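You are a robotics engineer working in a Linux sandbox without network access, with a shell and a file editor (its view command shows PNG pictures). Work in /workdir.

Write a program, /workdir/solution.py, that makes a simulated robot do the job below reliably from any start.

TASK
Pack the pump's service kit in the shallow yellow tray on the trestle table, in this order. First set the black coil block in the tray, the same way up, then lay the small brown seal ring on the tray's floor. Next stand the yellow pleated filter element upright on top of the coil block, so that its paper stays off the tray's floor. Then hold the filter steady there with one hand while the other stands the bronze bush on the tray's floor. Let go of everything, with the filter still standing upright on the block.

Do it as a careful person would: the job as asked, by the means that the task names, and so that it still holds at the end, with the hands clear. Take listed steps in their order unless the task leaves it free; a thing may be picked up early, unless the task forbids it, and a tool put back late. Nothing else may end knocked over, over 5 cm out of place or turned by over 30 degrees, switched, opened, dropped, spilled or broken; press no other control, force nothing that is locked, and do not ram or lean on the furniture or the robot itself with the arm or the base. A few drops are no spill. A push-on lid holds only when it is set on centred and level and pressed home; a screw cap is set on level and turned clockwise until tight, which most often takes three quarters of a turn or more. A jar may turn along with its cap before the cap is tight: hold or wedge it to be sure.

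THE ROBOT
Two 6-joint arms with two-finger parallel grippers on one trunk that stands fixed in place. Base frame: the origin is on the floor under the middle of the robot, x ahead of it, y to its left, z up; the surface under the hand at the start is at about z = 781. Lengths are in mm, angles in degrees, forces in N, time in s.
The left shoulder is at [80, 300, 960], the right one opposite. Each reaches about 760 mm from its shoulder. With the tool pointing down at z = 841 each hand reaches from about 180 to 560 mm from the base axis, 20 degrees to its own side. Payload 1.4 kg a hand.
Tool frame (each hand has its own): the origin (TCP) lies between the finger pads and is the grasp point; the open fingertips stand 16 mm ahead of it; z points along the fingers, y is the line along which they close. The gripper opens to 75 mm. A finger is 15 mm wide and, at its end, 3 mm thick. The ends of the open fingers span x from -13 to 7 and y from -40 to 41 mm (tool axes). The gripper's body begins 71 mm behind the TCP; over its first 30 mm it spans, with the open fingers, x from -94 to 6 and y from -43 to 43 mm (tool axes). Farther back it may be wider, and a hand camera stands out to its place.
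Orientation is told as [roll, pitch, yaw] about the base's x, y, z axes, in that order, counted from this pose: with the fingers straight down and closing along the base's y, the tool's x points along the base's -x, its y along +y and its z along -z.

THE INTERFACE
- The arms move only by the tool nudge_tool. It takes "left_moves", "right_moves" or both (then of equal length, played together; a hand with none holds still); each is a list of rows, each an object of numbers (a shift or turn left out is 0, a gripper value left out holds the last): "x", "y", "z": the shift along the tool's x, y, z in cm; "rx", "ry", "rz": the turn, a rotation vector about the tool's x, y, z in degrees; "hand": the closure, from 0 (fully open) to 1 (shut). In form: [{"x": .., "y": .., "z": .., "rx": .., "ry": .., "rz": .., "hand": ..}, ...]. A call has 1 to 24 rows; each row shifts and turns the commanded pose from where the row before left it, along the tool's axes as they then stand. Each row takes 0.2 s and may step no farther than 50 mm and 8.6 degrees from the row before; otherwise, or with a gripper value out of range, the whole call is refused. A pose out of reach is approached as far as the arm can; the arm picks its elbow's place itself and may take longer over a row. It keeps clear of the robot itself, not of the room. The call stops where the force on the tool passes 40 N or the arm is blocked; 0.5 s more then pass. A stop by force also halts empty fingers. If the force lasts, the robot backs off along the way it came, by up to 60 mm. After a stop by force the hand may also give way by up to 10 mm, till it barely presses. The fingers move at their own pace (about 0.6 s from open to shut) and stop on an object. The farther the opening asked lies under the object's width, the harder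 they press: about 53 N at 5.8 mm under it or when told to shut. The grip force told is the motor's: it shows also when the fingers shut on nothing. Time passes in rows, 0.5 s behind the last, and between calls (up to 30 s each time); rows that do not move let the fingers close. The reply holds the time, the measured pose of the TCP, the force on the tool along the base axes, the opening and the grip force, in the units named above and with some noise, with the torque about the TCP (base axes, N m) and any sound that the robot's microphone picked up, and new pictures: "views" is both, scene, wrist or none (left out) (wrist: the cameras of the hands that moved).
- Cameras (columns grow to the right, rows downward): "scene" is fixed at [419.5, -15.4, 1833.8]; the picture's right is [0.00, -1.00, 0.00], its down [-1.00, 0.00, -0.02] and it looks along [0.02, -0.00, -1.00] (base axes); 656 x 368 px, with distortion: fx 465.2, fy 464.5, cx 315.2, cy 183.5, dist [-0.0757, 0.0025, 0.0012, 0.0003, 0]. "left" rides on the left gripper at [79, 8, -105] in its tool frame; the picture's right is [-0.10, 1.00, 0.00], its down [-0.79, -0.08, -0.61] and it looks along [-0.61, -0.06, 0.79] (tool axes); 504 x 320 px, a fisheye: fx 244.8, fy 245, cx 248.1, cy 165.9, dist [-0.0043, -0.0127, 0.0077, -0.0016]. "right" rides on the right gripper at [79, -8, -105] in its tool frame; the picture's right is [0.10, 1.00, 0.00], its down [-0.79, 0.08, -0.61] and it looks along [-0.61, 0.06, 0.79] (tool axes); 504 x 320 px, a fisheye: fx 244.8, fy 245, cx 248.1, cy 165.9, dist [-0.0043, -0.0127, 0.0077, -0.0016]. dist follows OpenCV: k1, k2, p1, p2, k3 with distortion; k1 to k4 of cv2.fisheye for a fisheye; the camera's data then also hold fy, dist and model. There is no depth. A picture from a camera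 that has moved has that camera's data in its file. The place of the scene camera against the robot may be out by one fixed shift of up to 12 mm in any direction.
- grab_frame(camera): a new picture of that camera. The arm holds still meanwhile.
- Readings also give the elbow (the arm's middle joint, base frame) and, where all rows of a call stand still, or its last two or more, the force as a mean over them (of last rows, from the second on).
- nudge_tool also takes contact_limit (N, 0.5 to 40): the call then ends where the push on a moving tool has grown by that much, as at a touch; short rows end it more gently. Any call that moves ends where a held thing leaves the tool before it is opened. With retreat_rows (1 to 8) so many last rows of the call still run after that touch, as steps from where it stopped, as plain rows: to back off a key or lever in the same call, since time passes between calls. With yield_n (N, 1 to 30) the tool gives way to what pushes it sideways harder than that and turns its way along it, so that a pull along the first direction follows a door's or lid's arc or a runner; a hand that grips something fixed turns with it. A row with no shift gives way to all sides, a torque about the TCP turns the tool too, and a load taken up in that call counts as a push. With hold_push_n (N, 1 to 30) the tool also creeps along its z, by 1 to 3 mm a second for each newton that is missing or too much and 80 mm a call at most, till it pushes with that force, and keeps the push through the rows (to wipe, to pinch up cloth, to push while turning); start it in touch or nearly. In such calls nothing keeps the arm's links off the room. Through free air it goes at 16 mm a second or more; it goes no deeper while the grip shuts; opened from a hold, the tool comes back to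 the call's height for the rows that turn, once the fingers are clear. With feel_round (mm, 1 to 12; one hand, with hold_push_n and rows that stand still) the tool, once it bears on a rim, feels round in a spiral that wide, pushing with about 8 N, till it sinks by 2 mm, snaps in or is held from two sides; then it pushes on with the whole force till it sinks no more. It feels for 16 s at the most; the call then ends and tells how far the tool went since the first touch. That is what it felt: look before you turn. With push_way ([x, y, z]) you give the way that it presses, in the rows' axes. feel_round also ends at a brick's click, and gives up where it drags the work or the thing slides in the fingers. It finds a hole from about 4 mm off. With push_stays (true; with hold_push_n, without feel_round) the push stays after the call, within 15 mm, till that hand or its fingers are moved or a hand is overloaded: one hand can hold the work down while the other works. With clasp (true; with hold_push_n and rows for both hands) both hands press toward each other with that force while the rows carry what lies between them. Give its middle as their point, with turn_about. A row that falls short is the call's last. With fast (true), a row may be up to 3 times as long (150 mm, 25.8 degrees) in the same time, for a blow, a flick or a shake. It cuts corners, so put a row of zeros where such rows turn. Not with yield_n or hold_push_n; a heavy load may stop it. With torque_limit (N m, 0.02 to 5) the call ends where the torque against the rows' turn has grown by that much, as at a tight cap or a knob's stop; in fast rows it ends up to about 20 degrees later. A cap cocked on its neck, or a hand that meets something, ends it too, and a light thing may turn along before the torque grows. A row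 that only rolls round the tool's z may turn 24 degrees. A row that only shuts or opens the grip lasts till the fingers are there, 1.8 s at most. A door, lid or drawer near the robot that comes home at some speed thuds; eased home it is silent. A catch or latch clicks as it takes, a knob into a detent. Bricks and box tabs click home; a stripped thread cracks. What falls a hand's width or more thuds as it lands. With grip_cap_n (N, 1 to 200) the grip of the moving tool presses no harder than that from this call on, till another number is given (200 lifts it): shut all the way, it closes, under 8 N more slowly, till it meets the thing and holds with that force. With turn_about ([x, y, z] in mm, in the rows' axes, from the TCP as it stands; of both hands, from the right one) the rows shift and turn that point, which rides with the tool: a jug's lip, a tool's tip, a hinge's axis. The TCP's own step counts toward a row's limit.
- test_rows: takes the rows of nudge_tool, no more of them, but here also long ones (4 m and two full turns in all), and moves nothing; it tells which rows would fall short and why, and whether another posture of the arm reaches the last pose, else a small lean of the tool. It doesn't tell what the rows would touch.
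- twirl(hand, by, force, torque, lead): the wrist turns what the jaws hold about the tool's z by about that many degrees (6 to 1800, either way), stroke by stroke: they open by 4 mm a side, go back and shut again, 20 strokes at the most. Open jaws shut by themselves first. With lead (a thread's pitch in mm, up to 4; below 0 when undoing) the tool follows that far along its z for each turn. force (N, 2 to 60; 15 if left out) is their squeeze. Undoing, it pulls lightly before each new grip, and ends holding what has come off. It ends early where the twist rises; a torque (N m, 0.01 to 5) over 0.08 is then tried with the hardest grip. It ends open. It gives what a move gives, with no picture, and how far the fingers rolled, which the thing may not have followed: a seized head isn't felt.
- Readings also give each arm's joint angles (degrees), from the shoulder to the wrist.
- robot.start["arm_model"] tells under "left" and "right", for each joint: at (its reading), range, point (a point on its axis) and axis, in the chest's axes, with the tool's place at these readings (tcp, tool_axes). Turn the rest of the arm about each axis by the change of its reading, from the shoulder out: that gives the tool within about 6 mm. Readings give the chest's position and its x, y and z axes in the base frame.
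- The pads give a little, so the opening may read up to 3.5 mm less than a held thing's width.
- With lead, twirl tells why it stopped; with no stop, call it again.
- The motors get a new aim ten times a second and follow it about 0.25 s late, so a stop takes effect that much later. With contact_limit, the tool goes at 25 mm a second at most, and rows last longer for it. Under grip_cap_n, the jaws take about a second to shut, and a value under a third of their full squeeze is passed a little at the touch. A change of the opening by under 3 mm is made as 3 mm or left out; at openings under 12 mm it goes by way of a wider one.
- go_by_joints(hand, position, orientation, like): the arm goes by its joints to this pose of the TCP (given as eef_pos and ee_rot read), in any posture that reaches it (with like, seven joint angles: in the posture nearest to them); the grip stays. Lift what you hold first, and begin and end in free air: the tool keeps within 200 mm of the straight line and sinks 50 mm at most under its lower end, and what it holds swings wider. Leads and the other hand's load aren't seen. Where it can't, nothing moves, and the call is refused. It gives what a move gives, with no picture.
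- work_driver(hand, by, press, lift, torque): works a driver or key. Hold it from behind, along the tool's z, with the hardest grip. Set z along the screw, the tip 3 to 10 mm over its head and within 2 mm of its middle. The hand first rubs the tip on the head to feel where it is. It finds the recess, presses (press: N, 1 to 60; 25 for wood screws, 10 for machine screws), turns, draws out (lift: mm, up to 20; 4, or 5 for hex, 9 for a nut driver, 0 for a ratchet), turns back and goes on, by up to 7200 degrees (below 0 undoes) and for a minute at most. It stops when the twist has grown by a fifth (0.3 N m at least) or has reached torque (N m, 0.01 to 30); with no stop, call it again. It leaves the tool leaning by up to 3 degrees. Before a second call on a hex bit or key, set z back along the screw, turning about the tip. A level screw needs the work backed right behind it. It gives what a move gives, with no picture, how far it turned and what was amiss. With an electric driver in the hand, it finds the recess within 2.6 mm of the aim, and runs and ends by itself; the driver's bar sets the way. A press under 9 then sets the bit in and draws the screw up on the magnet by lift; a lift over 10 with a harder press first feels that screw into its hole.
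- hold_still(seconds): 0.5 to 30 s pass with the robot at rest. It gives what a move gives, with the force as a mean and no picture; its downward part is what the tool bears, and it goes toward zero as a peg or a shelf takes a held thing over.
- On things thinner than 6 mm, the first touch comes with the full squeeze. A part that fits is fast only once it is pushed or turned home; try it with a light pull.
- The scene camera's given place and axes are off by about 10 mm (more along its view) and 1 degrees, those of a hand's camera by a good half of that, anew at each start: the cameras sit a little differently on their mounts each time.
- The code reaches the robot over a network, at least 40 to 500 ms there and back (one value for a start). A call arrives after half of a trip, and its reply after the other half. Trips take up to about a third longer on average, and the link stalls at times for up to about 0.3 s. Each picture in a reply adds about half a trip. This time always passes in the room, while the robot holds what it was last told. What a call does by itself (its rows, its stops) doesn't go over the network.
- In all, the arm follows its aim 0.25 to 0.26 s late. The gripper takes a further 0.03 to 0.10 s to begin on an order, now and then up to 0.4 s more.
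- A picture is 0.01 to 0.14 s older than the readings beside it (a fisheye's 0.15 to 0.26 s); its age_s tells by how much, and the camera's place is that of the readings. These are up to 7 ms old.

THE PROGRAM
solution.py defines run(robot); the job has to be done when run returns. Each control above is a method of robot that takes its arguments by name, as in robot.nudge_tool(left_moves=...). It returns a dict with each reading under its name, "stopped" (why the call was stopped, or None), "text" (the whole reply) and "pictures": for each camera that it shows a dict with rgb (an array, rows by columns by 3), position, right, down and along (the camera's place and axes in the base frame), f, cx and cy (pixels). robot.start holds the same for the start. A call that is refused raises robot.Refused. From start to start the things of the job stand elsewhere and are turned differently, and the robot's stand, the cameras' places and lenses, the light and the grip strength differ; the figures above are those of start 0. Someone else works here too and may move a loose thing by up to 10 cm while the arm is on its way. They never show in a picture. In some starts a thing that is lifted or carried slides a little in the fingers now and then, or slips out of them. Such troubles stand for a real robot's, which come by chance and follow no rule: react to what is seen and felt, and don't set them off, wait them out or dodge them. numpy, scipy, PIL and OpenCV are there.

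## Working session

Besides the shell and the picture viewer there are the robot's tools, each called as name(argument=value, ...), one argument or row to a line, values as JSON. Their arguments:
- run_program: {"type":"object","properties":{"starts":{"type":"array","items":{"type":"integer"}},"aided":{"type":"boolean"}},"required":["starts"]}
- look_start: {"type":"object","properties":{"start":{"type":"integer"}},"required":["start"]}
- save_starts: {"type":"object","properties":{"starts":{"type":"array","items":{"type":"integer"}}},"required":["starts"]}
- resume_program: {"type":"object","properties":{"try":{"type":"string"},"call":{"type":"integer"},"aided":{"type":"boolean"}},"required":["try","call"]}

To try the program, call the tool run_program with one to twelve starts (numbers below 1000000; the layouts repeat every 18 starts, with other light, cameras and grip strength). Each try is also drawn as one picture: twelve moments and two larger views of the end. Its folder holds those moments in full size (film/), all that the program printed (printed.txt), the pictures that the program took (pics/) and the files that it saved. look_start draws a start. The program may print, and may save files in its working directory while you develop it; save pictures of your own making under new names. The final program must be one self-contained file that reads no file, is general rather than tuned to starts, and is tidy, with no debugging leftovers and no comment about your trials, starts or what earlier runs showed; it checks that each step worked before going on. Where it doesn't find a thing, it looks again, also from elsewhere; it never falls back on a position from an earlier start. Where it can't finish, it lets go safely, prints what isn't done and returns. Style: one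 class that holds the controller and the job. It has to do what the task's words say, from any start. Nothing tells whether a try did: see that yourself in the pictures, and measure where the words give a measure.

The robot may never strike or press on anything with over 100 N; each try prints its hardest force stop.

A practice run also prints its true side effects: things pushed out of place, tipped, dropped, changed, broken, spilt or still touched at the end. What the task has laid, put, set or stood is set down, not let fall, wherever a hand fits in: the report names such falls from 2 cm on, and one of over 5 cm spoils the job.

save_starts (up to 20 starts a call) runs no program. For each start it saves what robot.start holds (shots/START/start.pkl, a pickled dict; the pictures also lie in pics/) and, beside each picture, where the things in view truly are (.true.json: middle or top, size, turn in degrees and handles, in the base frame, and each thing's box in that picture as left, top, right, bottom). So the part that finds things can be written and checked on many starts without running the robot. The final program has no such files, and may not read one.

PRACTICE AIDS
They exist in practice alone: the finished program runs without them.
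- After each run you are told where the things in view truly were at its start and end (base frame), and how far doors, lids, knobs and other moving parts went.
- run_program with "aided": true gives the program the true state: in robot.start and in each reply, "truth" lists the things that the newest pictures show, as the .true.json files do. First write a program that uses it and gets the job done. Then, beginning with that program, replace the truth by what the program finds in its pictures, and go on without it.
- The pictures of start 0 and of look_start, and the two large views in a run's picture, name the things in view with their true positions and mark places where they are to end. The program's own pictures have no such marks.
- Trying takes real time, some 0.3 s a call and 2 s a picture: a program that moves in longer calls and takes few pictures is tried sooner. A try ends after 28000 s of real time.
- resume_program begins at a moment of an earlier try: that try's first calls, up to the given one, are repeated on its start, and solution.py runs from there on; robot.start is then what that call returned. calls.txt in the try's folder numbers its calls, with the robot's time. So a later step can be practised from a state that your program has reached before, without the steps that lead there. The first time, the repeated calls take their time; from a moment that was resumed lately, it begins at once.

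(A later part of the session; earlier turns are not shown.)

```bash
cd /workdir/src; sed -n '421,$p' c_job.py
```

```text
                rest = self.bearing_aim(hand, self.joints(hand))
                self.aim[hand] = np.clip(self.aim[hand], rest - FRICTION, rest + FRICTION)
        self.play[hand] = self.extend(np.zeros(6), PLAY)

    def park(self, hand):
        goal = from_polar(hand, PARKED[hand])
        if norm(between(self.tool(hand), goal)[:3]) > 30:
            self.travel(hand, goal)

    def open_to(self, hand, opening):
        if abs(self.reading[hand + '_opening'] - opening) > 3:
            self.nudge(hand, [{'hand': 1 - opening / 75}, {}, {}])

    # ------------------------------------------------------------ planning

    @staticmethod
    def grips(name):
        """A part's pose in the tool, for each pinch and each tilt of the hand; the fingertips stay over its foot."""
        grips = []
        for (height, ahead), tilt in product(SHAPES[name].pinches, TILTS):
            tool = tool_pose((0, 0, height), 0, tilt) @ shift(z=-ahead)
            tip = (tool @ shift(6.5, 0, 16))[2, 3]
            grips.append(inv(shift(z=max(0, 1.5 - tip)) @ tool))
        return np.array(grips)

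    @staticmethod
    def clear_opening(name):
        return min(75, SHAPES[name].width + 16)

    def holds(self, hand, name, pose, grips, obstacles, slack=0):
        """For each grip: the least cost of having the hand on a part at this pose, and the pose spun to suit."""
        spins = (0, 180)
        if SHAPES[name].round and pose[2, 2] > 0.9:
            spins = np.arange(-90, 91, 15) + to_polar(hand, pose)[1] - yaw_of(pose)
        spun = np.array([pose @ turn('z', spin) for spin in spins])
        tools = spun @ inv(grips)[:, None]
        ways = np.stack([tools, tools @ shift(z=-STANDOFF / 2), tools @ shift(z=-STANDOFF),
                         shift(z=HOVER) @ tools, shift(z=55) @ tools], 2)
        margins = self.margins(hand, ways)
        margins[:, :, -1] += 6
        margins = margins.min(2)
        opening = self.clear_opening(name)
        behind_fingers = gripper(hand, opening).corners[gripper(hand, opening).corners[:, 2] < -60]
        room = apply(tools, behind_fingers)[..., 2].min(-1) - TABLE - TRAY_FLOOR / 2
        possible = (margins.min(-1) > -2 * slack) & (room > 3 - slack)
        if possible.any():
            room[possible] = np.minimum(room[possible], clearance(hand_points(hand, opening, ways[possible]), obstacles).min(-1))
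        costs = (1.5 * (np.maximum(0, 1 - margins / 25) ** 2).sum(-1) + 2.5 * np.maximum(0, 1.25 - room / 20) ** 2
                 + (np.arccos(-tools[..., 2, 2].clip(-1, 1)) / 1.2) ** 2 + 0.3 * (1 - margins[..., 5] / 112) ** 2
                 + 4 * np.maximum(0, 1 - margins[..., 2] / 18) ** 2 + (np.arange(len(grips)) >= len(TILTS))[:, None])
        costs[~possible | (room < 3 - slack)] = np.inf
        return costs.min(1), spun[costs.argmin(1)]

    def is_free(self, name, pose, room):
        others = self.standing(but=name)
        return clearance(apply(pose, BODIES[name].points), others + self.keep_out) > room

    def foresee(self, spot):
        """With the block at this spot of the tray: the cost of the last step, and the spot that the bush then gets."""
        key = self.things[TRAY].slots[0], *np.round(spot[:2, 3] / 15)
        if key not in self.foreseen:
            tray, future = self.pose(TRAY), copy(self)
            future.things = {name: self.things[name] for name in (TRAY, BUSH)}
            future.locate(BLOCK, tray @ spot, 1)
            future.locate(FILTER, tray @ spot @ shift(z=65), 1)
            hand = 'left' if tray[1, 1] * spot[1, 3] < 0 else 'right'
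            costs, holds = future.endings(hand, BUSH)
            fetching = self.holds(hand, BUSH, self.pose(BUSH), self.grips(BUSH), [])[0].min()
            cost = min(50, costs.min() + min(fetching, SHAPES[BUSH].relay_cost) + future.fetch_first(hand))
            self.foreseen[key] = cost, (inv(tray) @ holds[costs.argmin()].goal if cost < 50 else spot)
        return self.foreseen[key]

    def fetch_first(self, hand):
        """Whether the arm that holds the filter would bar this hand's way to the bush."""
        return SIDE[hand] * (self.pose(BUSH) - self.pose(FILTER))[1, 3] < 200

    def goals(self, name):
        """The poses at which a part may end, each with what it costs the later steps."""
        if name == FILTER:
            return [(0, self.pose(BLOCK) @ shift(z=65))]
        tray = self.pose(TRAY)
        spots = [spot for spot in (BLOCK_SPOTS if name == BLOCK else SPOTS) if self.is_free(name, tray @ spot, 12)]
        if name == BLOCK:
            return [(self.foresee(spot)[0], tray @ spot) for spot in spots]
        if name == RING:
            _, bush = self.foresee(inv(tray) @ self.pose(BLOCK))
            return [((max(0, 100 - apart(spot, bush)) / 20) ** 2, tray @ spot) for spot in spots]
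        return [(0, tray @ spot) for spot in spots]

    def relay_spots(self, name):
        """Free places on the table, near both arms, where one hand can leave a part for the other."""
        spots = [shift(x, y, TABLE) for x, y in product(*(np.arange(*ends, 30) for ends in WORK_AREA))
                 if (self.free_table @ (x, y, 1)).max() < 0]
        spots = [spot for spot in spots if not self.lies_over(TRAY, spot, TRAY_INSIDE) and self.is_free(RING if name == BLOCK else name, spot, 35)]
        spots = sorted(spots, key=lambda spot: max(apart(spot, shoulder(hand)) for hand in SIDE))[:14]
        if name == BLOCK:
            spots = [spot @ turn('z', yaw) for spot in spots for yaw in range(0, 180, 30)]
        return [spot for spot in spots if self.is_free(name, spot, 20)]

    def steadying(self, hand, goal, grip):
        """The best hold on the standing filter while this hand comes from its side to set the bush at a goal."""
        tool = goal @ inv(grip)
        lifted = to_polar(hand, shift(z=70) @ tool)
        way = [from_polar(hand, np.r_[place, lifted[2:]]) for place in np.linspace(lifted[:2], PARKED[hand][:2], 6)[:2]]
        obstacles = self.standing(but=FILTER) + self.keep_out
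        for pose in way + [tool, tool @ shift(z=-STANDOFF), way[0] @ shift(z=-STANDOFF)]:
            obstacles += arm_bodies(hand, self.clear_opening(BUSH), pose)[1:]
        grips = self.grips(FILTER)
        costs, poses = self.holds(OTHER[hand], FILTER, self.pose(FILTER), grips, obstacles)
        return Record(cost=costs.min(), grip=grips[costs.argmin()], pose=poses[costs.argmin()], goal=goal)

    def endings(self, hand, name):
        """For each grip, the best way for a hand to set a part down for good: cost, and how the filter is steadied."""
        grips, goals = self.grips(name), self.goals(name)
        if not goals:
            raise RuntimeError(f'the tray has no room for the {name}')
        obstacles = self.standing(but=name) + self.keep_out
        costs, poses = map(np.array, zip(*(self.holds(hand, name, goal, grips, obstacles) for _, goal in goals)))
        costs += np.array([cost for cost, _ in goals])[:, None]
        holds, best = [None] * len(goals), np.inf
        if name == BUSH:
            unhindered = self.holds(OTHER[hand], FILTER, self.pose(FILTER), self.grips(FILTER), [])[0].min()
            for i in np.argsort(costs.min(1)):
                if costs[i].min() + unhindered + 0.3 < best:
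                    holds[i] = self.steadying(hand, poses[i, costs[i].argmin()], grips[costs[i].argmin()])
                costs[i] += holds[i].cost if holds[i] else np.inf
                best = min(best, costs[i].min())
        return costs.min(0), [holds[i] for i in costs.argmin(0)]

    def plan(self, name):
        """The next carry of a part: straight to a goal, or to a place from where it gets there better."""
        grips, obstacles, extra = self.grips(name), self.standing(but=name) + self.keep_out, SHAPES[name].relay_cost
        picks = {hand: self.holds(hand, name, self.pose(name), grips, obstacles)[0]
                 + self.tried.setdefault((hand, name), np.zeros(len(grips))) for hand in SIDE}
        ends = {hand: self.endings(hand, name) for hand in SIDE}
        options = [(picks[hand] + costs, hand, None) for hand, (costs, _) in ends.items()]
        if min(costs.min() for costs, _, _ in options) > min(costs.min() for costs, _ in ends.values()) + extra:
            for spot in self.relay_spots(name):
                there = {hand: self.holds(hand, name, spot, grips, obstacles)[0] for hand in SIDE}
                onward = min((there[hand] + costs).min() for hand, (costs, _) in ends.items())
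                options += [(picks[hand] + there[hand] + onward + extra, hand, spot) for hand in SIDE]
        costs, hand, relay = min(options, key=lambda option: option[0].min())
        if np.isinf(costs.min()):
            raise RuntimeError(f'no hand can take the {name} to its place')
        self.tried[hand, name] += 0.1 + 0.3 * (costs == costs.min())
        steadying = None if relay is not None else ends[hand][1][costs.argmin()]
        return Record(hand=hand, grip=grips[costs.argmin()], relay=relay, steadying=steadying)

    def best_goal(self, hand, name, grip, goals):
        """Of these goals, the pose at which this grip sets the part down best."""
        obstacles, best, chosen = self.obstacles(hand, but=name), np.inf, None
        for cost, goal in goals:
            (effort,), (spun,) = self.holds(hand, name, goal, [grip], obstacles, slack=4)
            if cost + effort < best:
                best, chosen = cost + effort, spun
        if chosen is None:
            raise RuntimeError(f'the {hand} hand cannot have the {name} there')
        return chosen

    # ------------------------------------------------------------ handling

    def grasp(self, hand, name, grip, pose=None):
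        """Comes up to a part along the fingers, looking and correcting on the way, and grips it."""
        if pose is None:
            pose = self.best_goal(hand, name, grip, [(0, self.pose(name))])
        self.open_to(hand, self.clear_opening(name))
        self.travel(hand, pose @ inv(grip) @ shift(z=-STANDOFF))
        for back, within in ((STANDOFF, 8), (STANDOFF / 2, 6), (0, 3.5)):
            self.settle(hand, pose @ inv(grip) @ shift(z=-back), within)
            if name not in self.look(hand, name):
                self.things[name].seen = False
                raise RuntimeError(f'the {name} is not where it was')
            planned, pose = pose, aligned(name, self.pose(name), pose)
            if distance(planned, pose) > 15:
                raise RuntimeError(f'the {name} has moved')
            self.settle(hand, pose @ inv(grip) @ shift(z=-back), within)
        self.nudge(hand, [{'hand': 1}, {}, {}, {}], grip_cap_n=SHAPES[name].squeeze)
        if not self.has_in_fingers(hand, name):
            self.open_to(hand, 75)
            raise RuntimeError(f'the fingers did not close on the {name}')
        grip = inv(self.tool(hand)) @ pose
        grip[1, 3] -= (grip @ shift(z=inv(grip)[2, 3]))[1, 3]
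        self.held[hand] = Record(name=name, grip=grip, origin=pose, lifted=False)

    def set_down(self, hand, goals):
        """Carries the held part to the best of its goals, which are asked for anew after each look, and lowers it."""
        held = self.held[hand]
        for _ in range(4):
            goal = self.best_goal(hand, held.name, held.grip, goals())
            self.travel(hand, shift(z=HOVER) @ goal @ inv(held.grip))
            self.look('scene')
            for height, within in ((HOVER, 8), (10, 3.5)):
                self.settle(hand, shift(z=height) @ goal @ inv(held.grip), within)
                self.look(hand)
                spots = [aligned(held.name, spot, goal) for _, spot in goals()]
                planned, goal = goal, min(spots, key=lambda spot: distance(goal, spot), default=None)
                if goal is None or distance(planned, goal) > 10:
                    break
                self.settle(hand, shift(z=height) @ goal @ inv(held.grip), within)
            else:
                return self.lower(hand, goal @ inv(held.grip))
        raise RuntimeError(f'the place for the {held.name} keeps moving')

    def lower(self, hand, tool):
        """Goes down through a pose until the held part bears on something, and gives its weight over to that."""
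        for depth in (6, 12, 18):
            self.move(hand, [shift(z=-depth) @ tool], pace=3)
            if self.tool(hand)[2, 3] > tool[2, 3] - depth + 5:
                break
        held = self.held[hand]
        self.locate(held.name, self.tool(hand) @ held.grip, 3)
        held.lifted = False
        self.relax(hand)

    def let_go(self, hand):
        """Opens the fingers, draws them back along their length and looks at what they have left."""
        name, self.held[hand] = self.held[hand].name, None
        self.open_to(hand, self.clear_opening(name))
        self.move(hand, [self.tool(hand) @ shift(z=-STANDOFF)])
        self.look(hand, name)

    def in_place(self, name):
        if name not in self.things or self.pose(name)[2, 2] < 0.9:
            return False
        pose = self.pose(name)
        if name == FILTER:
            return self.lies_over(BLOCK, pose, (20, 12)) and pose[2, 3] > TABLE + 50
        return self.lies_over(TRAY, pose, TRAY_INSIDE) and pose[2, 3] < TABLE + 20

    def pick_up(self, hand, name, grip):
        self.grasp(hand, name, grip)
        tool = self.tool(hand)
        self.held[hand].lifted = True
        self.relax(hand)
        self.move(hand, [shift(z=HOVER) @ tool], pace=6)
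        self.look(hand)

    def advance(self):
        """Makes one carry toward the first step that is not yet done."""
        name = STEPS[self.finished][0]
        leg = self.plan(name)
        hand, holder, steadying = leg.hand, OTHER[leg.hand], leg.steadying
        if steadying:
            if self.fetch_first(hand):
                self.pick_up(hand, name, leg.grip)
                self.park(hand)
            self.grasp(holder, FILTER, steadying.grip, steadying.pose)
            self.relax(holder)
        if not self.held[hand]:
            self.pick_up(hand, name, leg.grip)
        self.set_down(hand, lambda: self.goals(name) if leg.relay is None else [(0, leg.relay)])
        self.let_go(hand)
        if steadying:
            self.park(hand)
            self.let_go(holder)
        self.finished += leg.relay is None

    def clear_hand(self, hand):
        """Puts back what is carried, lets go and takes the arm out of the way."""
        held = self.held[hand]
        if held and held.lifted:
            self.set_down(hand, lambda: [(0, held.origin)] + [(2, spot) for spot in self.relay_spots(held.name)])
        if held:
            self.let_go(hand)
        self.park(hand)

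    def clear_hands(self):
        """Clears both hands; one that is hemmed in gets a second turn after the other."""
        for hand in SIDE:
            with suppress(RuntimeError):
                self.clear_hand(hand)
        for hand in SIDE:
            self.clear_hand(hand)

    def calibrate(self):
        """Shows the parts to all three cameras and marks which side of the tray is free to work on."""
        self.look('scene', *SHAPES)
        parts = [self.pose(name) for name in self.things if name != TRAY]
        middle = np.mean(parts, 0) if parts else shift(500, 0)
        for hand in SIDE:
            self.survey(hand, to_polar(hand, middle)[1])
        self.take_stock()
        tray = self.pose(TRAY)
        outward = -np.sign((inv(tray) @ middle)[1, 3])
        self.keep_out.append((solid([box((-260, 260), (130 * outward, 420 * outward), (0, 120))], 500), tray))
        self.free_table = ConvexHull([self.pose(name)[:2, 3] for name in SHAPES], qhull_options='QJ').equations

    def run(self):
        troubles = RuntimeError, self.robot.Refused
        for _ in range(18):
            try:
                self.clear_hands()
                if self.free_table is None:
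                    self.calibrate()
                else:
                    self.take_stock()
                while not all(self.in_place(name) for name, _ in STEPS[:self.finished]):
                    self.finished -= 1
                if self.finished == len(STEPS):
                    print('The kit is packed.')
                    return
                self.advance()
            except troubles as trouble:
                print(f'Trying again: {trouble}.')
        try:
            self.clear_hands()
        except troubles as trouble:
            print(f'The hands are not clear: {trouble}.')
        for _, undone in STEPS[self.finished:]:
            print(f'Not done: {undone}.')


def run(robot):
    KitPacker(robot).run()
```

```bash
cd /workdir/src; cat dev_wrap.py; cat build.sh; cat brief.sh; cat tp.sh; cat t_plan.py; cat ed.py; cat t_replay.py; ls /workdir/runs
```

```text
# ================= DEV WRAPPER =================
import pickle, time, traceback, builtins
NAMES={'kit tray':TRAY,'coil block':BLOCK,'small shaft seal':RING,'filter element':FILTER,'large bronze bush':BUSH}
OUT=[None]; SAVE=[True]
def say(*a):
    builtins.print(*a,file=OUT[0],flush=True)
def print(*a):
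    builtins.print(*a); say('PRINT',*a)
np.set_printoptions(precision=1,suppress=True,linewidth=200)
def pack(r):
    r=dict(r)
    if r.get('pictures'): r['pictures']={c:{**p,'rgb':cv2.imencode('.png',p['rgb'])[1]} for c,p in r['pictures'].items()}
    return r
class Tap:
    def __init__(s,robot):
        s.robot=robot; s.start=robot.start; s.Refused=robot.Refused; s.log=[('start',{},pack(robot.start))]; s.truth={}; s.n=0; s.note(robot.start)
    def note(s,r):
        s.last=r
        for t in r.get('truth') or []:
            if t['name'] in NAMES:
                n=NAMES[t['name']]
                if n in s.truth and norm(np.array(t['centre'])-s.truth[n]['centre'])>6: say('      TRUTH moved',n,s.truth[n]['centre'],'->',t['centre'],'tilt',t.get('tilt'))
                s.truth[n]=t
    def __getattr__(s,name):
        def call(**kw):
            s.n+=1
            if s.n>560: raise ValueError('dev cap on calls')
            try: r=getattr(s.robot,name)(**kw)
            except s.Refused as e:
                s.log.append((name,kw,str(e))); say('   REFUSED',name,e); raise
            s.log.append((name,kw,pack(r))); s.note(r)
            if name=='nudge_tool':
                h='left' if 'left_moves' in kw else 'right'; rows=kw[h+'_moves']
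                say('    #%d t%.0f %s %d rows'%(s.n,r['time'],h[0],len(rows)),np.array(r[h+'_eef_pos']),'F',np.array(r.get(h+'_mean force',r[h+'_force'])),'op',r[h+'_opening'],r[h+'_finger_force'],{k:v for k,v in kw.items() if 'moves' not in k} or '','STOP '+str(r['stopped']) if r['stopped'] else '',
                    *[l for l in r['text'].split('\n') if not l.startswith(('left_','right_','time','chest','stopped')) and 'joints allow' not in l])
            return r
        return call
class Dev(KitPacker):
    def err(s,n,T):
        t=s.robot.truth.get(n)
        if not t: return ''
        c=apply(T,SHAPES[n].middle[None])[0]
        return 'err%s'%(c-t['centre'])+('' if SHAPES[n].round else ' yaw%.1f'%((yaw_of(T)-t['yaw']+90)%180-90))+(' TILT %s'%t['tilt'] if t.get('tilt') else '')
    def record(s,shot,thing,fit):
        n=[k for k,v in s.things.items() if v is thing]; s.scores.append('%s %.2f'%(n[0][:4] if n else 'fing',fit.score)); super().record(shot,thing,fit)
    def look_at_hand(s,view,shot):
        held=s.held[shot.camera]; g=held.grip.copy() if held else None
        super().look_at_hand(view,shot)
        if held and held.lifted:
            d=between(g,held.grip); say('      in hand: change',d[:3],np.degrees(d[3:]),s.err(held.name,s.tool(shot.camera)@held.grip),'tilt %.1f'%np.degrees(np.arccos((s.tool(shot.camera)@held.grip)[2,2])))
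    def screens(s,shot,name):
        s.shot=shot; return super().screens(shot,name)
    def look(s,camera,*wanted):
        s.scores=[]; t0=time.process_time(); old={n:t for n,t in s.things.items()}
        seen=super().look(camera,*wanted)
        say('    #%d look %s want %s: %s  (%.1fs)'%(s.robot.n,camera,[w[:4] for w in wanted],', '.join(s.scores),time.process_time()-t0))
        for n in s.things:
            if n in seen and (n in wanted or old.get(n) is not s.things[n]): say('       ',n,s.pose(n)[:3,3],'NEW' if old.get(n) is not s.things[n] else '',s.err(n,s.pose(n)))
        if SAVE[0]:
            view=Record(camera=camera,**s.robot.last['pictures'][camera])
            cv2.imwrite('v%03d_%s.jpg'%(s.robot.n,camera),overlay(s,view,s.shot)[...,::-1])
        return seen
    def grasp(s,hand,name,*a,**k):
        say('GRASP',hand,name); super().grasp(hand,name,*a,**k); say('  gripped at',to_polar(hand,s.tool(hand)),'TCP in part',inv(s.held[hand].grip)[:3,3])
    def set_down(s,hand,*a,**k):
        say('SET DOWN',hand); super().set_down(hand,*a,**k); T=s.tool(hand)@s.held[hand].grip; say('  down at',to_polar(hand,s.tool(hand)),'part',T[:3,3],'in tray',(inv(s.pose(TRAY))@T)[:3,3])
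    def move(s,hand,path,*a,**k):
        super().move(hand,path,*a,**k); T=s.tool(hand); say('         miss',T[:3,3]-path[-1][:3,3],np.degrees(between(path[-1],T)[3:]))
    def let_go(s,hand):
        say('LET GO',hand); super().let_go(hand)
    def plan(s,name):
        t0=time.process_time(); leg=super().plan(name); say('PLAN',name,leg.hand,'relay' if leg.relay is not None else '','(%.1fs)'%(time.process_time()-t0)); return leg
def run(robot):
    OUT[0]=open('out.txt','w'); tap=Tap(robot)
    try: Dev(tap).run()
    except Exception:
        say(traceback.format_exc()); builtins.print(traceback.format_exc())
    finally: pickle.dump(tap.log,open('log.pkl','wb'))
cd /workdir/src
python - "$1" <<'P'
import sys
files=['a_geometry.py','b_vision.py','c_job.py']+([] if sys.argv[1]=='final' else ['dev_draw.py','dev_wrap.py'])
open('../solution.py','w').write('\n\n\n'.join(open(f).read().strip('\n') for f in files)+'\n')
P
grep -E "^(PLAN|PRINT|GRASP|Traceback|  gripped|  down)|STOP|REFUSED|in hand|out of reach" $1/out.txt | cut -c1-190
export OMP_NUM_THREADS=1
a=(); b=(); i=0; for n in "$@"; do if ((i%2)); then b+=($n); else a+=($n); fi; ((i++)); done
python t_plan.py ${a[@]} > /tmp/a.txt 2>&1 & python t_plan.py ${b[@]} > /tmp/b.txt 2>&1; wait; cat /tmp/a.txt /tmp/b.txt
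import sys,pickle,json,time
exec(open('a_geometry.py').read()+open('b_vision.py').read()+open('c_job.py').read())
np.set_printoptions(precision=0,suppress=True,linewidth=200)
NAMES={'kit tray':TRAY,'coil block':BLOCK,'small shaft seal':RING,'filter element':FILTER,'large bronze bush':BUSH}
class Fake:
    class Refused(Exception): pass
    def __init__(s,start):
        s.start={k:v for k,v in start.items() if k!='pictures'}; s.r=dict(s.start); s.t=0; s.calls=0; s.cmd={}
    def nudge_tool(s,left_moves=None,right_moves=None,**kw):
        h='left' if left_moves else 'right'; T=s.cmd.setdefault(h,K.motor_pose(h)); s.calls+=1; q=K.joints(h)
        for row in left_moves or right_moves:
            v=[row.get(k,0) for k in('x','y','z','rx','ry','rz')]; assert norm(v[:3])<=5 and norm(v[3:])<=8.6
            T=T@twist(np.r_[np.array(v[:3])*10,np.radians(v[3:])]); s.t+=.2
            a=joints_for(h,T); a=a-droop(h,q,K.load(h)); a=a if K.load(h) or s.r[h+'_opening']!=60 or cur!=BLOCK or not K.held[h] else q; q=np.clip(q,a-FRICTION*1.1,a+FRICTION*1.1)
            if 'hand' in row: s.r[h+'_opening']=SHAPES[cur].width if row['hand']==1 else 75*(1-row['hand'])
        s.cmd[h]=T; T=links(h,q)[-1]; s.r[h+'_eef_pos']=T[:3,3]; s.r[h+'_ee_rot']=Rotation.from_matrix(T[:3,:3]@np.diag([-1,1,-1])).as_euler('xyz',degrees=True); s.r['stopped']=None; s.t+=.5
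        return s.r
def layout(i):
    if i<18: src=i
    else: src=i%18
    tr={NAMES[t['name']]:shift(*t['centre'][:2],TABLE)@turn('z',t['yaw']) for t in json.load(open(f'../shots/{src}/pics/000_scene.true.json'))['things'] if t['name'] in NAMES}
    if i>=18:
        rng=np.random.default_rng(i); n=list(SHAPES)[rng.integers(5)]
        while 1:
            a=rng.uniform(0,7); d=rng.uniform(40,100); T=shift(d*np.cos(a),d*np.sin(a))@tr[n]
            if clearance(apply(T,SHAPES[n].points),[(SHAPES[m],tr[m]) for m in tr if m!=n])>10 and T[0,3]>290: tr[n]=T; print('moved',n,T[:2,3],end=' '); break
    return pickle.load(open(f'../shots/{src}/start.pkl','rb')),tr
for i in map(int,sys.argv[1:]):
    s,tr=layout(i); F=Fake(s); K=KitPacker(F); t0=time.time(); looks=[0]
    def look(cam,*w):
        looks[0]+=1
        for n in tr:
            if n not in K.things: K.locate(n,tr[n],1)
            K.things[n].seen=True
        return set(tr)
    K.look=look; g=K.grasp; lg=K.let_go
    def grasp(hand,name,grip,pose=None):
        global cur; cur=name; g(hand,name,grip,pose); p=to_polar(hand,K.tool(hand)); print('%s:%s r%d h%d t%d'%(hand[0].upper(),name[:4],p[0],p[3],round(p[4])),end='')
    def let_go(hand):
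        n=K.held[hand].name; p=to_polar(hand,K.tool(hand)); T=K.tool(hand)@K.held[hand].grip; q=(inv(K.pose(TRAY))@T)[:2,3]*np.sign(K.pose(TRAY)[0,0])
        print(' > r%d h%d %s'%(p[0],p[3],q if K.lies_over(TRAY,T,TRAY_INSIDE) else 'RELAY'),end=' | '); lg(hand)
    K.grasp=grasp; K.let_go=let_go
    import builtins; n=[0]
    def print(*a,**k):
        builtins.print(*a,**k)
        if str(a[0]).startswith('Trying'):
            n[0]+=1
            if n[0]>2: raise StopIteration
    print(i,end=' ')
    try: K.run()
    except StopIteration: pass
    pass; print('[%.0fs]'%(time.time()-t0),end=' ',flush=True)
def sub(path, *pairs):
    s=open(path).read()
    for a,b in zip(pairs[::2],pairs[1::2]):
        assert s.count(a)==1,(s.count(a),a)
        s=s.replace(a,b)
    open(path,'w').write(s)
def method(path,name,text):
    import re
    s=open(path).read()
    m=re.search(r'^( *)(@\w+.*\n *)?def '+name+r'\(',s,re.M); assert m,name
    ind=m.group(1)
    body=s.index('def '+name+'(',m.start())
    e=re.search(r'\n\n+(?= {0,%d}\S)'%len(ind),s[body:]); end=body+e.start()
    new=text.strip('\n')
    s=s[:m.start()]+new+s[end:] if new else s[:m.start()]+s[body+e.end():]
    open(path,'w').write(s)
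import sys,pickle,json,time
exec(open('a_geometry.py').read()+open('b_vision.py').read()+open('c_job.py').read())
np.set_printoptions(precision=1,suppress=True,linewidth=200)
NAMES={'kit tray':TRAY,'coil block':BLOCK,'small shaft seal':RING,'filter element':FILTER,'large bronze bush':BUSH}
run_=sys.argv[1]; i=int(run_.split('start')[1])
L=pickle.load(open(f'../runs/{run_}/log.pkl','rb')); s=pickle.load(open(f'../shots/{i}/start.pkl','rb'))
class R:
    start=s; cur=s
    def grab_frame(self,camera): return self.cur
r=R(); K=KitPacker(r)
orig=K.expect; last={}
def expect(view,shot,name):
    f=orig(view,shot,name); last[name]=f; return f
K.expect=expect
of=K.follow
def follow(view,shot,name,least):
    t=time.time(); ok=of(view,shot,name,least); print('    follow',name,ok,'%.1fs'%(time.time()-t)); return ok
K.follow=follow
print(K.look('scene',*SHAPES))
for tag,c,rep in L:
    for cam in rep['pictures']:
        if tag=='up' : continue
        r.cur=rep; last.clear(); t=time.time(); seen=K.look(cam)
        print(tag,cam,' '.join('%s %.2f/%.1f%s'%(n[:4],f.score,f.share,'' if n in seen else ' NO' if f.in_place else ' OFF') for n,f in last.items() if f),'%.1fs'%(time.time()-t),flush=True)
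for h in SLOTS: print(h,K.state[SLOTS[h]]/K.doubt[SLOTS[h]])
for t in json.load(open(f'../shots/{i}/pics/000_scene.true.json'))['things']:
    if t['name'] in NAMES and NAMES[t['name']] in K.things: print(t['name'],K.pose(NAMES[t['name']])[:3,3]-[*t['centre'][:2],781])
m={}
for seen in K.sightings:
    e=seen.root@(seen.offset-between(seen.pose,K.in_camera(seen.shot,seen.thing,K.state)))
    m.setdefault(([n for n,t in K.things.items() if t is seen.thing]+['other'])[0],[]).append(e@e)
for n in m: print(n,np.array(m[n]))
002_start0
002_start7
003_start13
003_start15
003_start2
003_start9
004_start13
004_start15
004_start2
004_start9
005_start7
006_start0
006_start2
006_start4
006_start7
007_start18
007_start19
007_start21
007_start23
007_start24
007_start26
007_start27
007_start28
007_start29
007_start30
007_start32
007_start34
```

```bash
cd /workdir/runs/007_start18; grep -n "GRASP" out.txt; awk '/GRASP left filter|GRASP right filter/{c++} c==1' out.txt | cut -c1-200 | head -90
```

```text
55:GRASP right coil block
118:GRASP left seal ring
184:GRASP right seal ring
270:GRASP right filter element
351:GRASP left bush
422:GRASP right bush
457:GRASP left filter element
GRASP right filter element
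    #118 t283 r 3 rows [ 323.9 -409.8  974. ] F [ 3.5 -0.2  1.1] op 74.9 0.1  
    #119 t288 r 24 rows [585.9 -25.  969.4] F [-1.6 -2.8  0.3] op 74.9 0.0  
    #120 t289 r 2 rows [585.8 -24.7 969.2] F [-4.4 -3.  -0.9] op 74.9 0.1  
         miss [-3.7  1.7 -4.7] [-0.4  0.9  0.4]
    #121 t291 r 6 rows [589.2 -23.8 907.7] F [ 0.2 -0.2  2.1] op 74.9 0.0  
         miss [-0.2  1.8 -0.4] [-0.2 -0.   0.3]
    #122 look right want ['filt']: tray 0.80, bush 0.73, filt 0.71  (1.4s)
        filter element [639.9  -2.2 782. ]  err[5.9 2.8 1.2]
    #123 t295 r 6 rows [611.7 -14.3 882.4] F [-6.5 -2.9  0. ] op 74.9 0.1  
         miss [-0.9 -1.4 -3. ] [0.3 0.2 0. ]
    #124 look right want ['filt']: tray 0.78, bush 0.71, filt 0.75  (2.1s)
        filter element [640.   -2.1 782. ]  err[6.  2.9 1.2]
    #125 t299 r 6 rows [636.2  -0.7 863.6] F [-9.  -4.9  0.1] op 74.9 0.1  
         miss [-0.2 -0.6  0.1] [ 0.1 -0.  -0.4]
    #126 look right want ['filt']: filt 0.71, bush 0.68, tray 0.40  (1.8s)
        filter element [639.9  -2.1 781.9]  err[5.9 2.9 1.2]
    #127 t304 r 4 rows [636.6  -0.4 863.5] F [-1.8 -0.7  0.8] op 58.0 16.2 {'grip_cap_n': 20} 
  gripped at [652.1  27.2 862.    0.3  50. ] TCP in part [ 0.1  0.  80.1]
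    #128 t307 r 5 rows [637.8  -0.4 865.3] F [ 1.8  1.1 -1.1] op 58.0 15.6  
    #129 t309 r 9 rows [635.8   0.2 890. ] F [ 5.5  2.3 -2.5] op 59.0 21.2  
         miss [-1.1  0.8  0.9] [ 0.1 -0.1 -0.2]
      in hand: change [0.9 0.5 4.7] [-0.1 -0.7 -0. ] err[ 3.   2.9 30.8] TILT 1 tilt 0.8
    #130 look right want []: bush 0.75, tray 0.72  (0.6s)
SET DOWN right
      TRUTH moved filter element [636.0, -4.0, 842.0] -> [632.0, -5.0, 897.0] tilt 1
    #131 t312 r 6 rows [632.9  -1.3 945.2] F [-4.  -2.4 -3.1] op 59.0 20.6  
         miss [-2.8 -0.7 -7.3] [ 0.2  0.8 -0.1]
      TRUTH moved filter element [632.0, -5.0, 897.0] -> [547.0, -212.0, 911.0] tilt 2
    #132 t316 r 15 rows [ 548.5 -213.3  955.2] F [ 6.   2.  -0.3] op 59.0 21.0  
         miss [-2.2  1.3  5.8] [-0.3 -0.6  0.3]
    #133 t317 r 4 rows [ 549.6 -215.4  954.3] F [-6.  -0.8 -2.4] op 59.0 20.9  
         miss [-1.1 -0.8  4.9] [-0.2 -0.4  0.2]
    #134 look scene want []: tray 0.87, seal 0.81, bush 0.69  (1.1s)
      in hand: change [ -0.3   0.1 -10.9] [-0.1  0.5  0. ] err[ 5.1 -0.  17.9] TILT 2 tilt 0.3
    #135 look right want []: tray 0.82, bush 0.56  (0.9s)
      TRUTH moved filter element [547.0, -214.0, 911.0] -> [553.0, -216.0, 911.0] tilt 2
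    #136 t321 r 4 rows [ 553.7 -215.6  954.5] F [ 0.6 -0.1  2.9] op 59.0 21.0  
         miss [3.1 0.3 9.8] [ 0.1 -1.5 -0.1]
    #137 t323 r 4 rows [ 554.  -214.5  953.7] F [ 0.2 -0.1  2.8] op 59.0 20.2  
         miss [3.4 1.4 9. ] [-0.  -1.8 -0.2]
    #138 t324 r 4 rows [ 557.4 -214.8  952.4] F [-1.8 -0.5  3.6] op 59.0 20.9  
         miss [6.8 1.  7.7] [ 0.1 -1.9 -0. ]
    #139 t326 r 4 rows [ 557.1 -215.5  952.1] F [0.4 1.  4.2] op 59.0 20.6  
         miss [6.5 0.3 7.4] [-0.1 -1.8 -0.2]
    #140 t327 r 4 rows [ 557.2 -214.4  951.7] F [-0.5 -0.   4.1] op 59.0 20.9  
         miss [6.6 1.4 7. ] [-0.  -1.9 -0.1]
      in hand: change [-6.1  0.2 -1.8] [0.3 3.7 0. ] err[ 3.7  2.6 15.1] TILT 1 tilt 1.9
    #141 look right want []: tray 0.80, bush 0.54  (0.6s)
    #142 t330 r 7 rows [ 551.9 -215.9  954.3] F [5.5 0.6 0.8] op 59.0 20.6  
         miss [ 1.3 -0.7  8.3] [ 0.2 -2.   0.2]
    #143 t332 r 4 rows [ 551.  -214.5  953.3] F [-5.6 -1.6 -0.8] op 59.0 21.0  
         miss [0.5 0.7 7.2] [-0.1 -0.9 -0.2]
    #144 t333 r 4 rows [ 553.  -215.3  952.5] F [-2.9 -0.8  1.9] op 59.0 20.9  
         miss [ 2.5 -0.1  6.4] [-0.  -1.  -0.1]
    #145 t335 r 4 rows [ 554.6 -214.4  951.8] F [-3.2 -0.9  2.2] op 59.0 20.5  
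         miss [4.1 0.8 5.7] [ 0.1 -1.3 -0. ]
    #146 t336 r 4 rows [ 554.4 -214.2  951.6] F [ 0.5 -0.3  4.1] op 59.0 21.1  
         miss [3.9 1.  5.5] [-0.  -1.3 -0.1]
      TRUTH moved filter element [551.0, -217.0, 910.0] -> [559.0, -215.0, 911.0] tilt 1
    #147 t340 r 16 rows [ 565.3 -212.5  951. ] F [-3.9 -0.7  4.8] op 59.0 20.7  
         miss [14.6  2.5 21. ] [ 0.1 -5.3  0. ]
    #148 t342 r 7 rows [ 566.  -212.9  952.6] F [-1.5 -0.  -1.1] op 59.0 20.6  
  down at [516.6   9.8 955.3   0.2  59.3] part [ 577.6 -210.   867.4] in tray [-33.8  42.3  86.4]
LET GO right
    #149 t344 r 3 rows [ 566.  -212.9  952.6] F [-0.1 -0.1 -0.3] op 74.9 0.0  
    #150 t346 r 9 rows [ 509.  -223.6  993.1] F [4.1 0.6 0. ] op 74.9 0.1  
         miss [2.1 0.3 5. ] [ 0.  -0.5 -0.1]
    #151 look right want ['filt']: tray 0.78, filt 0.66, bush 0.53  (1.7s)
        filter element [ 571.  -210.7  850.1]  err[12.   4.3  0.3]
    #152 t352 r 16 rows [ 319.8 -410.  1001.1] F [ 3.9 -0.5  1.4] op 74.9 0.1  
         miss [-0.6  0.6  4.8] [ 0.  -0.4  0.3]
    #153 t354 r 4 rows [ 319.7 -411.2  975. ] F [ 0.  -0.1  1.8] op 74.9 0.1  
         miss [-0.6 -0.5 -1. ] [-0.3  0.6  0.2]
    #154 look scene want ['tray', 'coil', 'seal', 'filt', 'bush']: tray 0.91, seal 0.85, filt 0.79, bush 0.70, coil 0.59  (2.2s)
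        tray [ 615.5 -249.9  781. ]  err[7.5 3.1 0.9] yaw0.4
        filter element [ 568.3 -211.4  850.1]  err[9.3 3.6 0.4]
        coil block [ 555.7 -212.8  784.9]  err[7.7 3.2 0.4] yaw-0.3
        seal ring [ 554.9 -292.3  784.8]  err[ 7.9  3.7 -0.2]
        bush [623.7 122.2 780.4]  err[ 6.7  4.2 -0.4]
PLAN bush left relay (2.7s)
GRASP left bush
    #155 t361 l 3 rows [324.1 397.6 970.7] F [-0.2 -0.2 -0.6] op 53.8 0.0  
    #156 t366 l 21 rows [570.3 136.7 956.1] F [-4.8  1.8 -1.1] op 53.8 0.0  
         miss [-5.5  0.5 -6.7] [0.2 1.  0.2]
    #157 t368 l 9 rows [581.3 135.  853.8] F [0.  0.1 2.1] op 53.8 0.0  
         miss [ 5.1 -1.1  5.1] [-0.2 -0.8  0.1]
    #158 look left want ['bush']: tray 0.79, bush 0.77, filt 0.56, coil 0.54  (2.3s)
        bush [623.7 122.3 780.4]  err[ 6.7  4.3 -0.4]
    #159 t372 l 4 rows [576.  136.1 846.4] F [ 6.  -1.8 -0.2] op 53.8 0.2  
```

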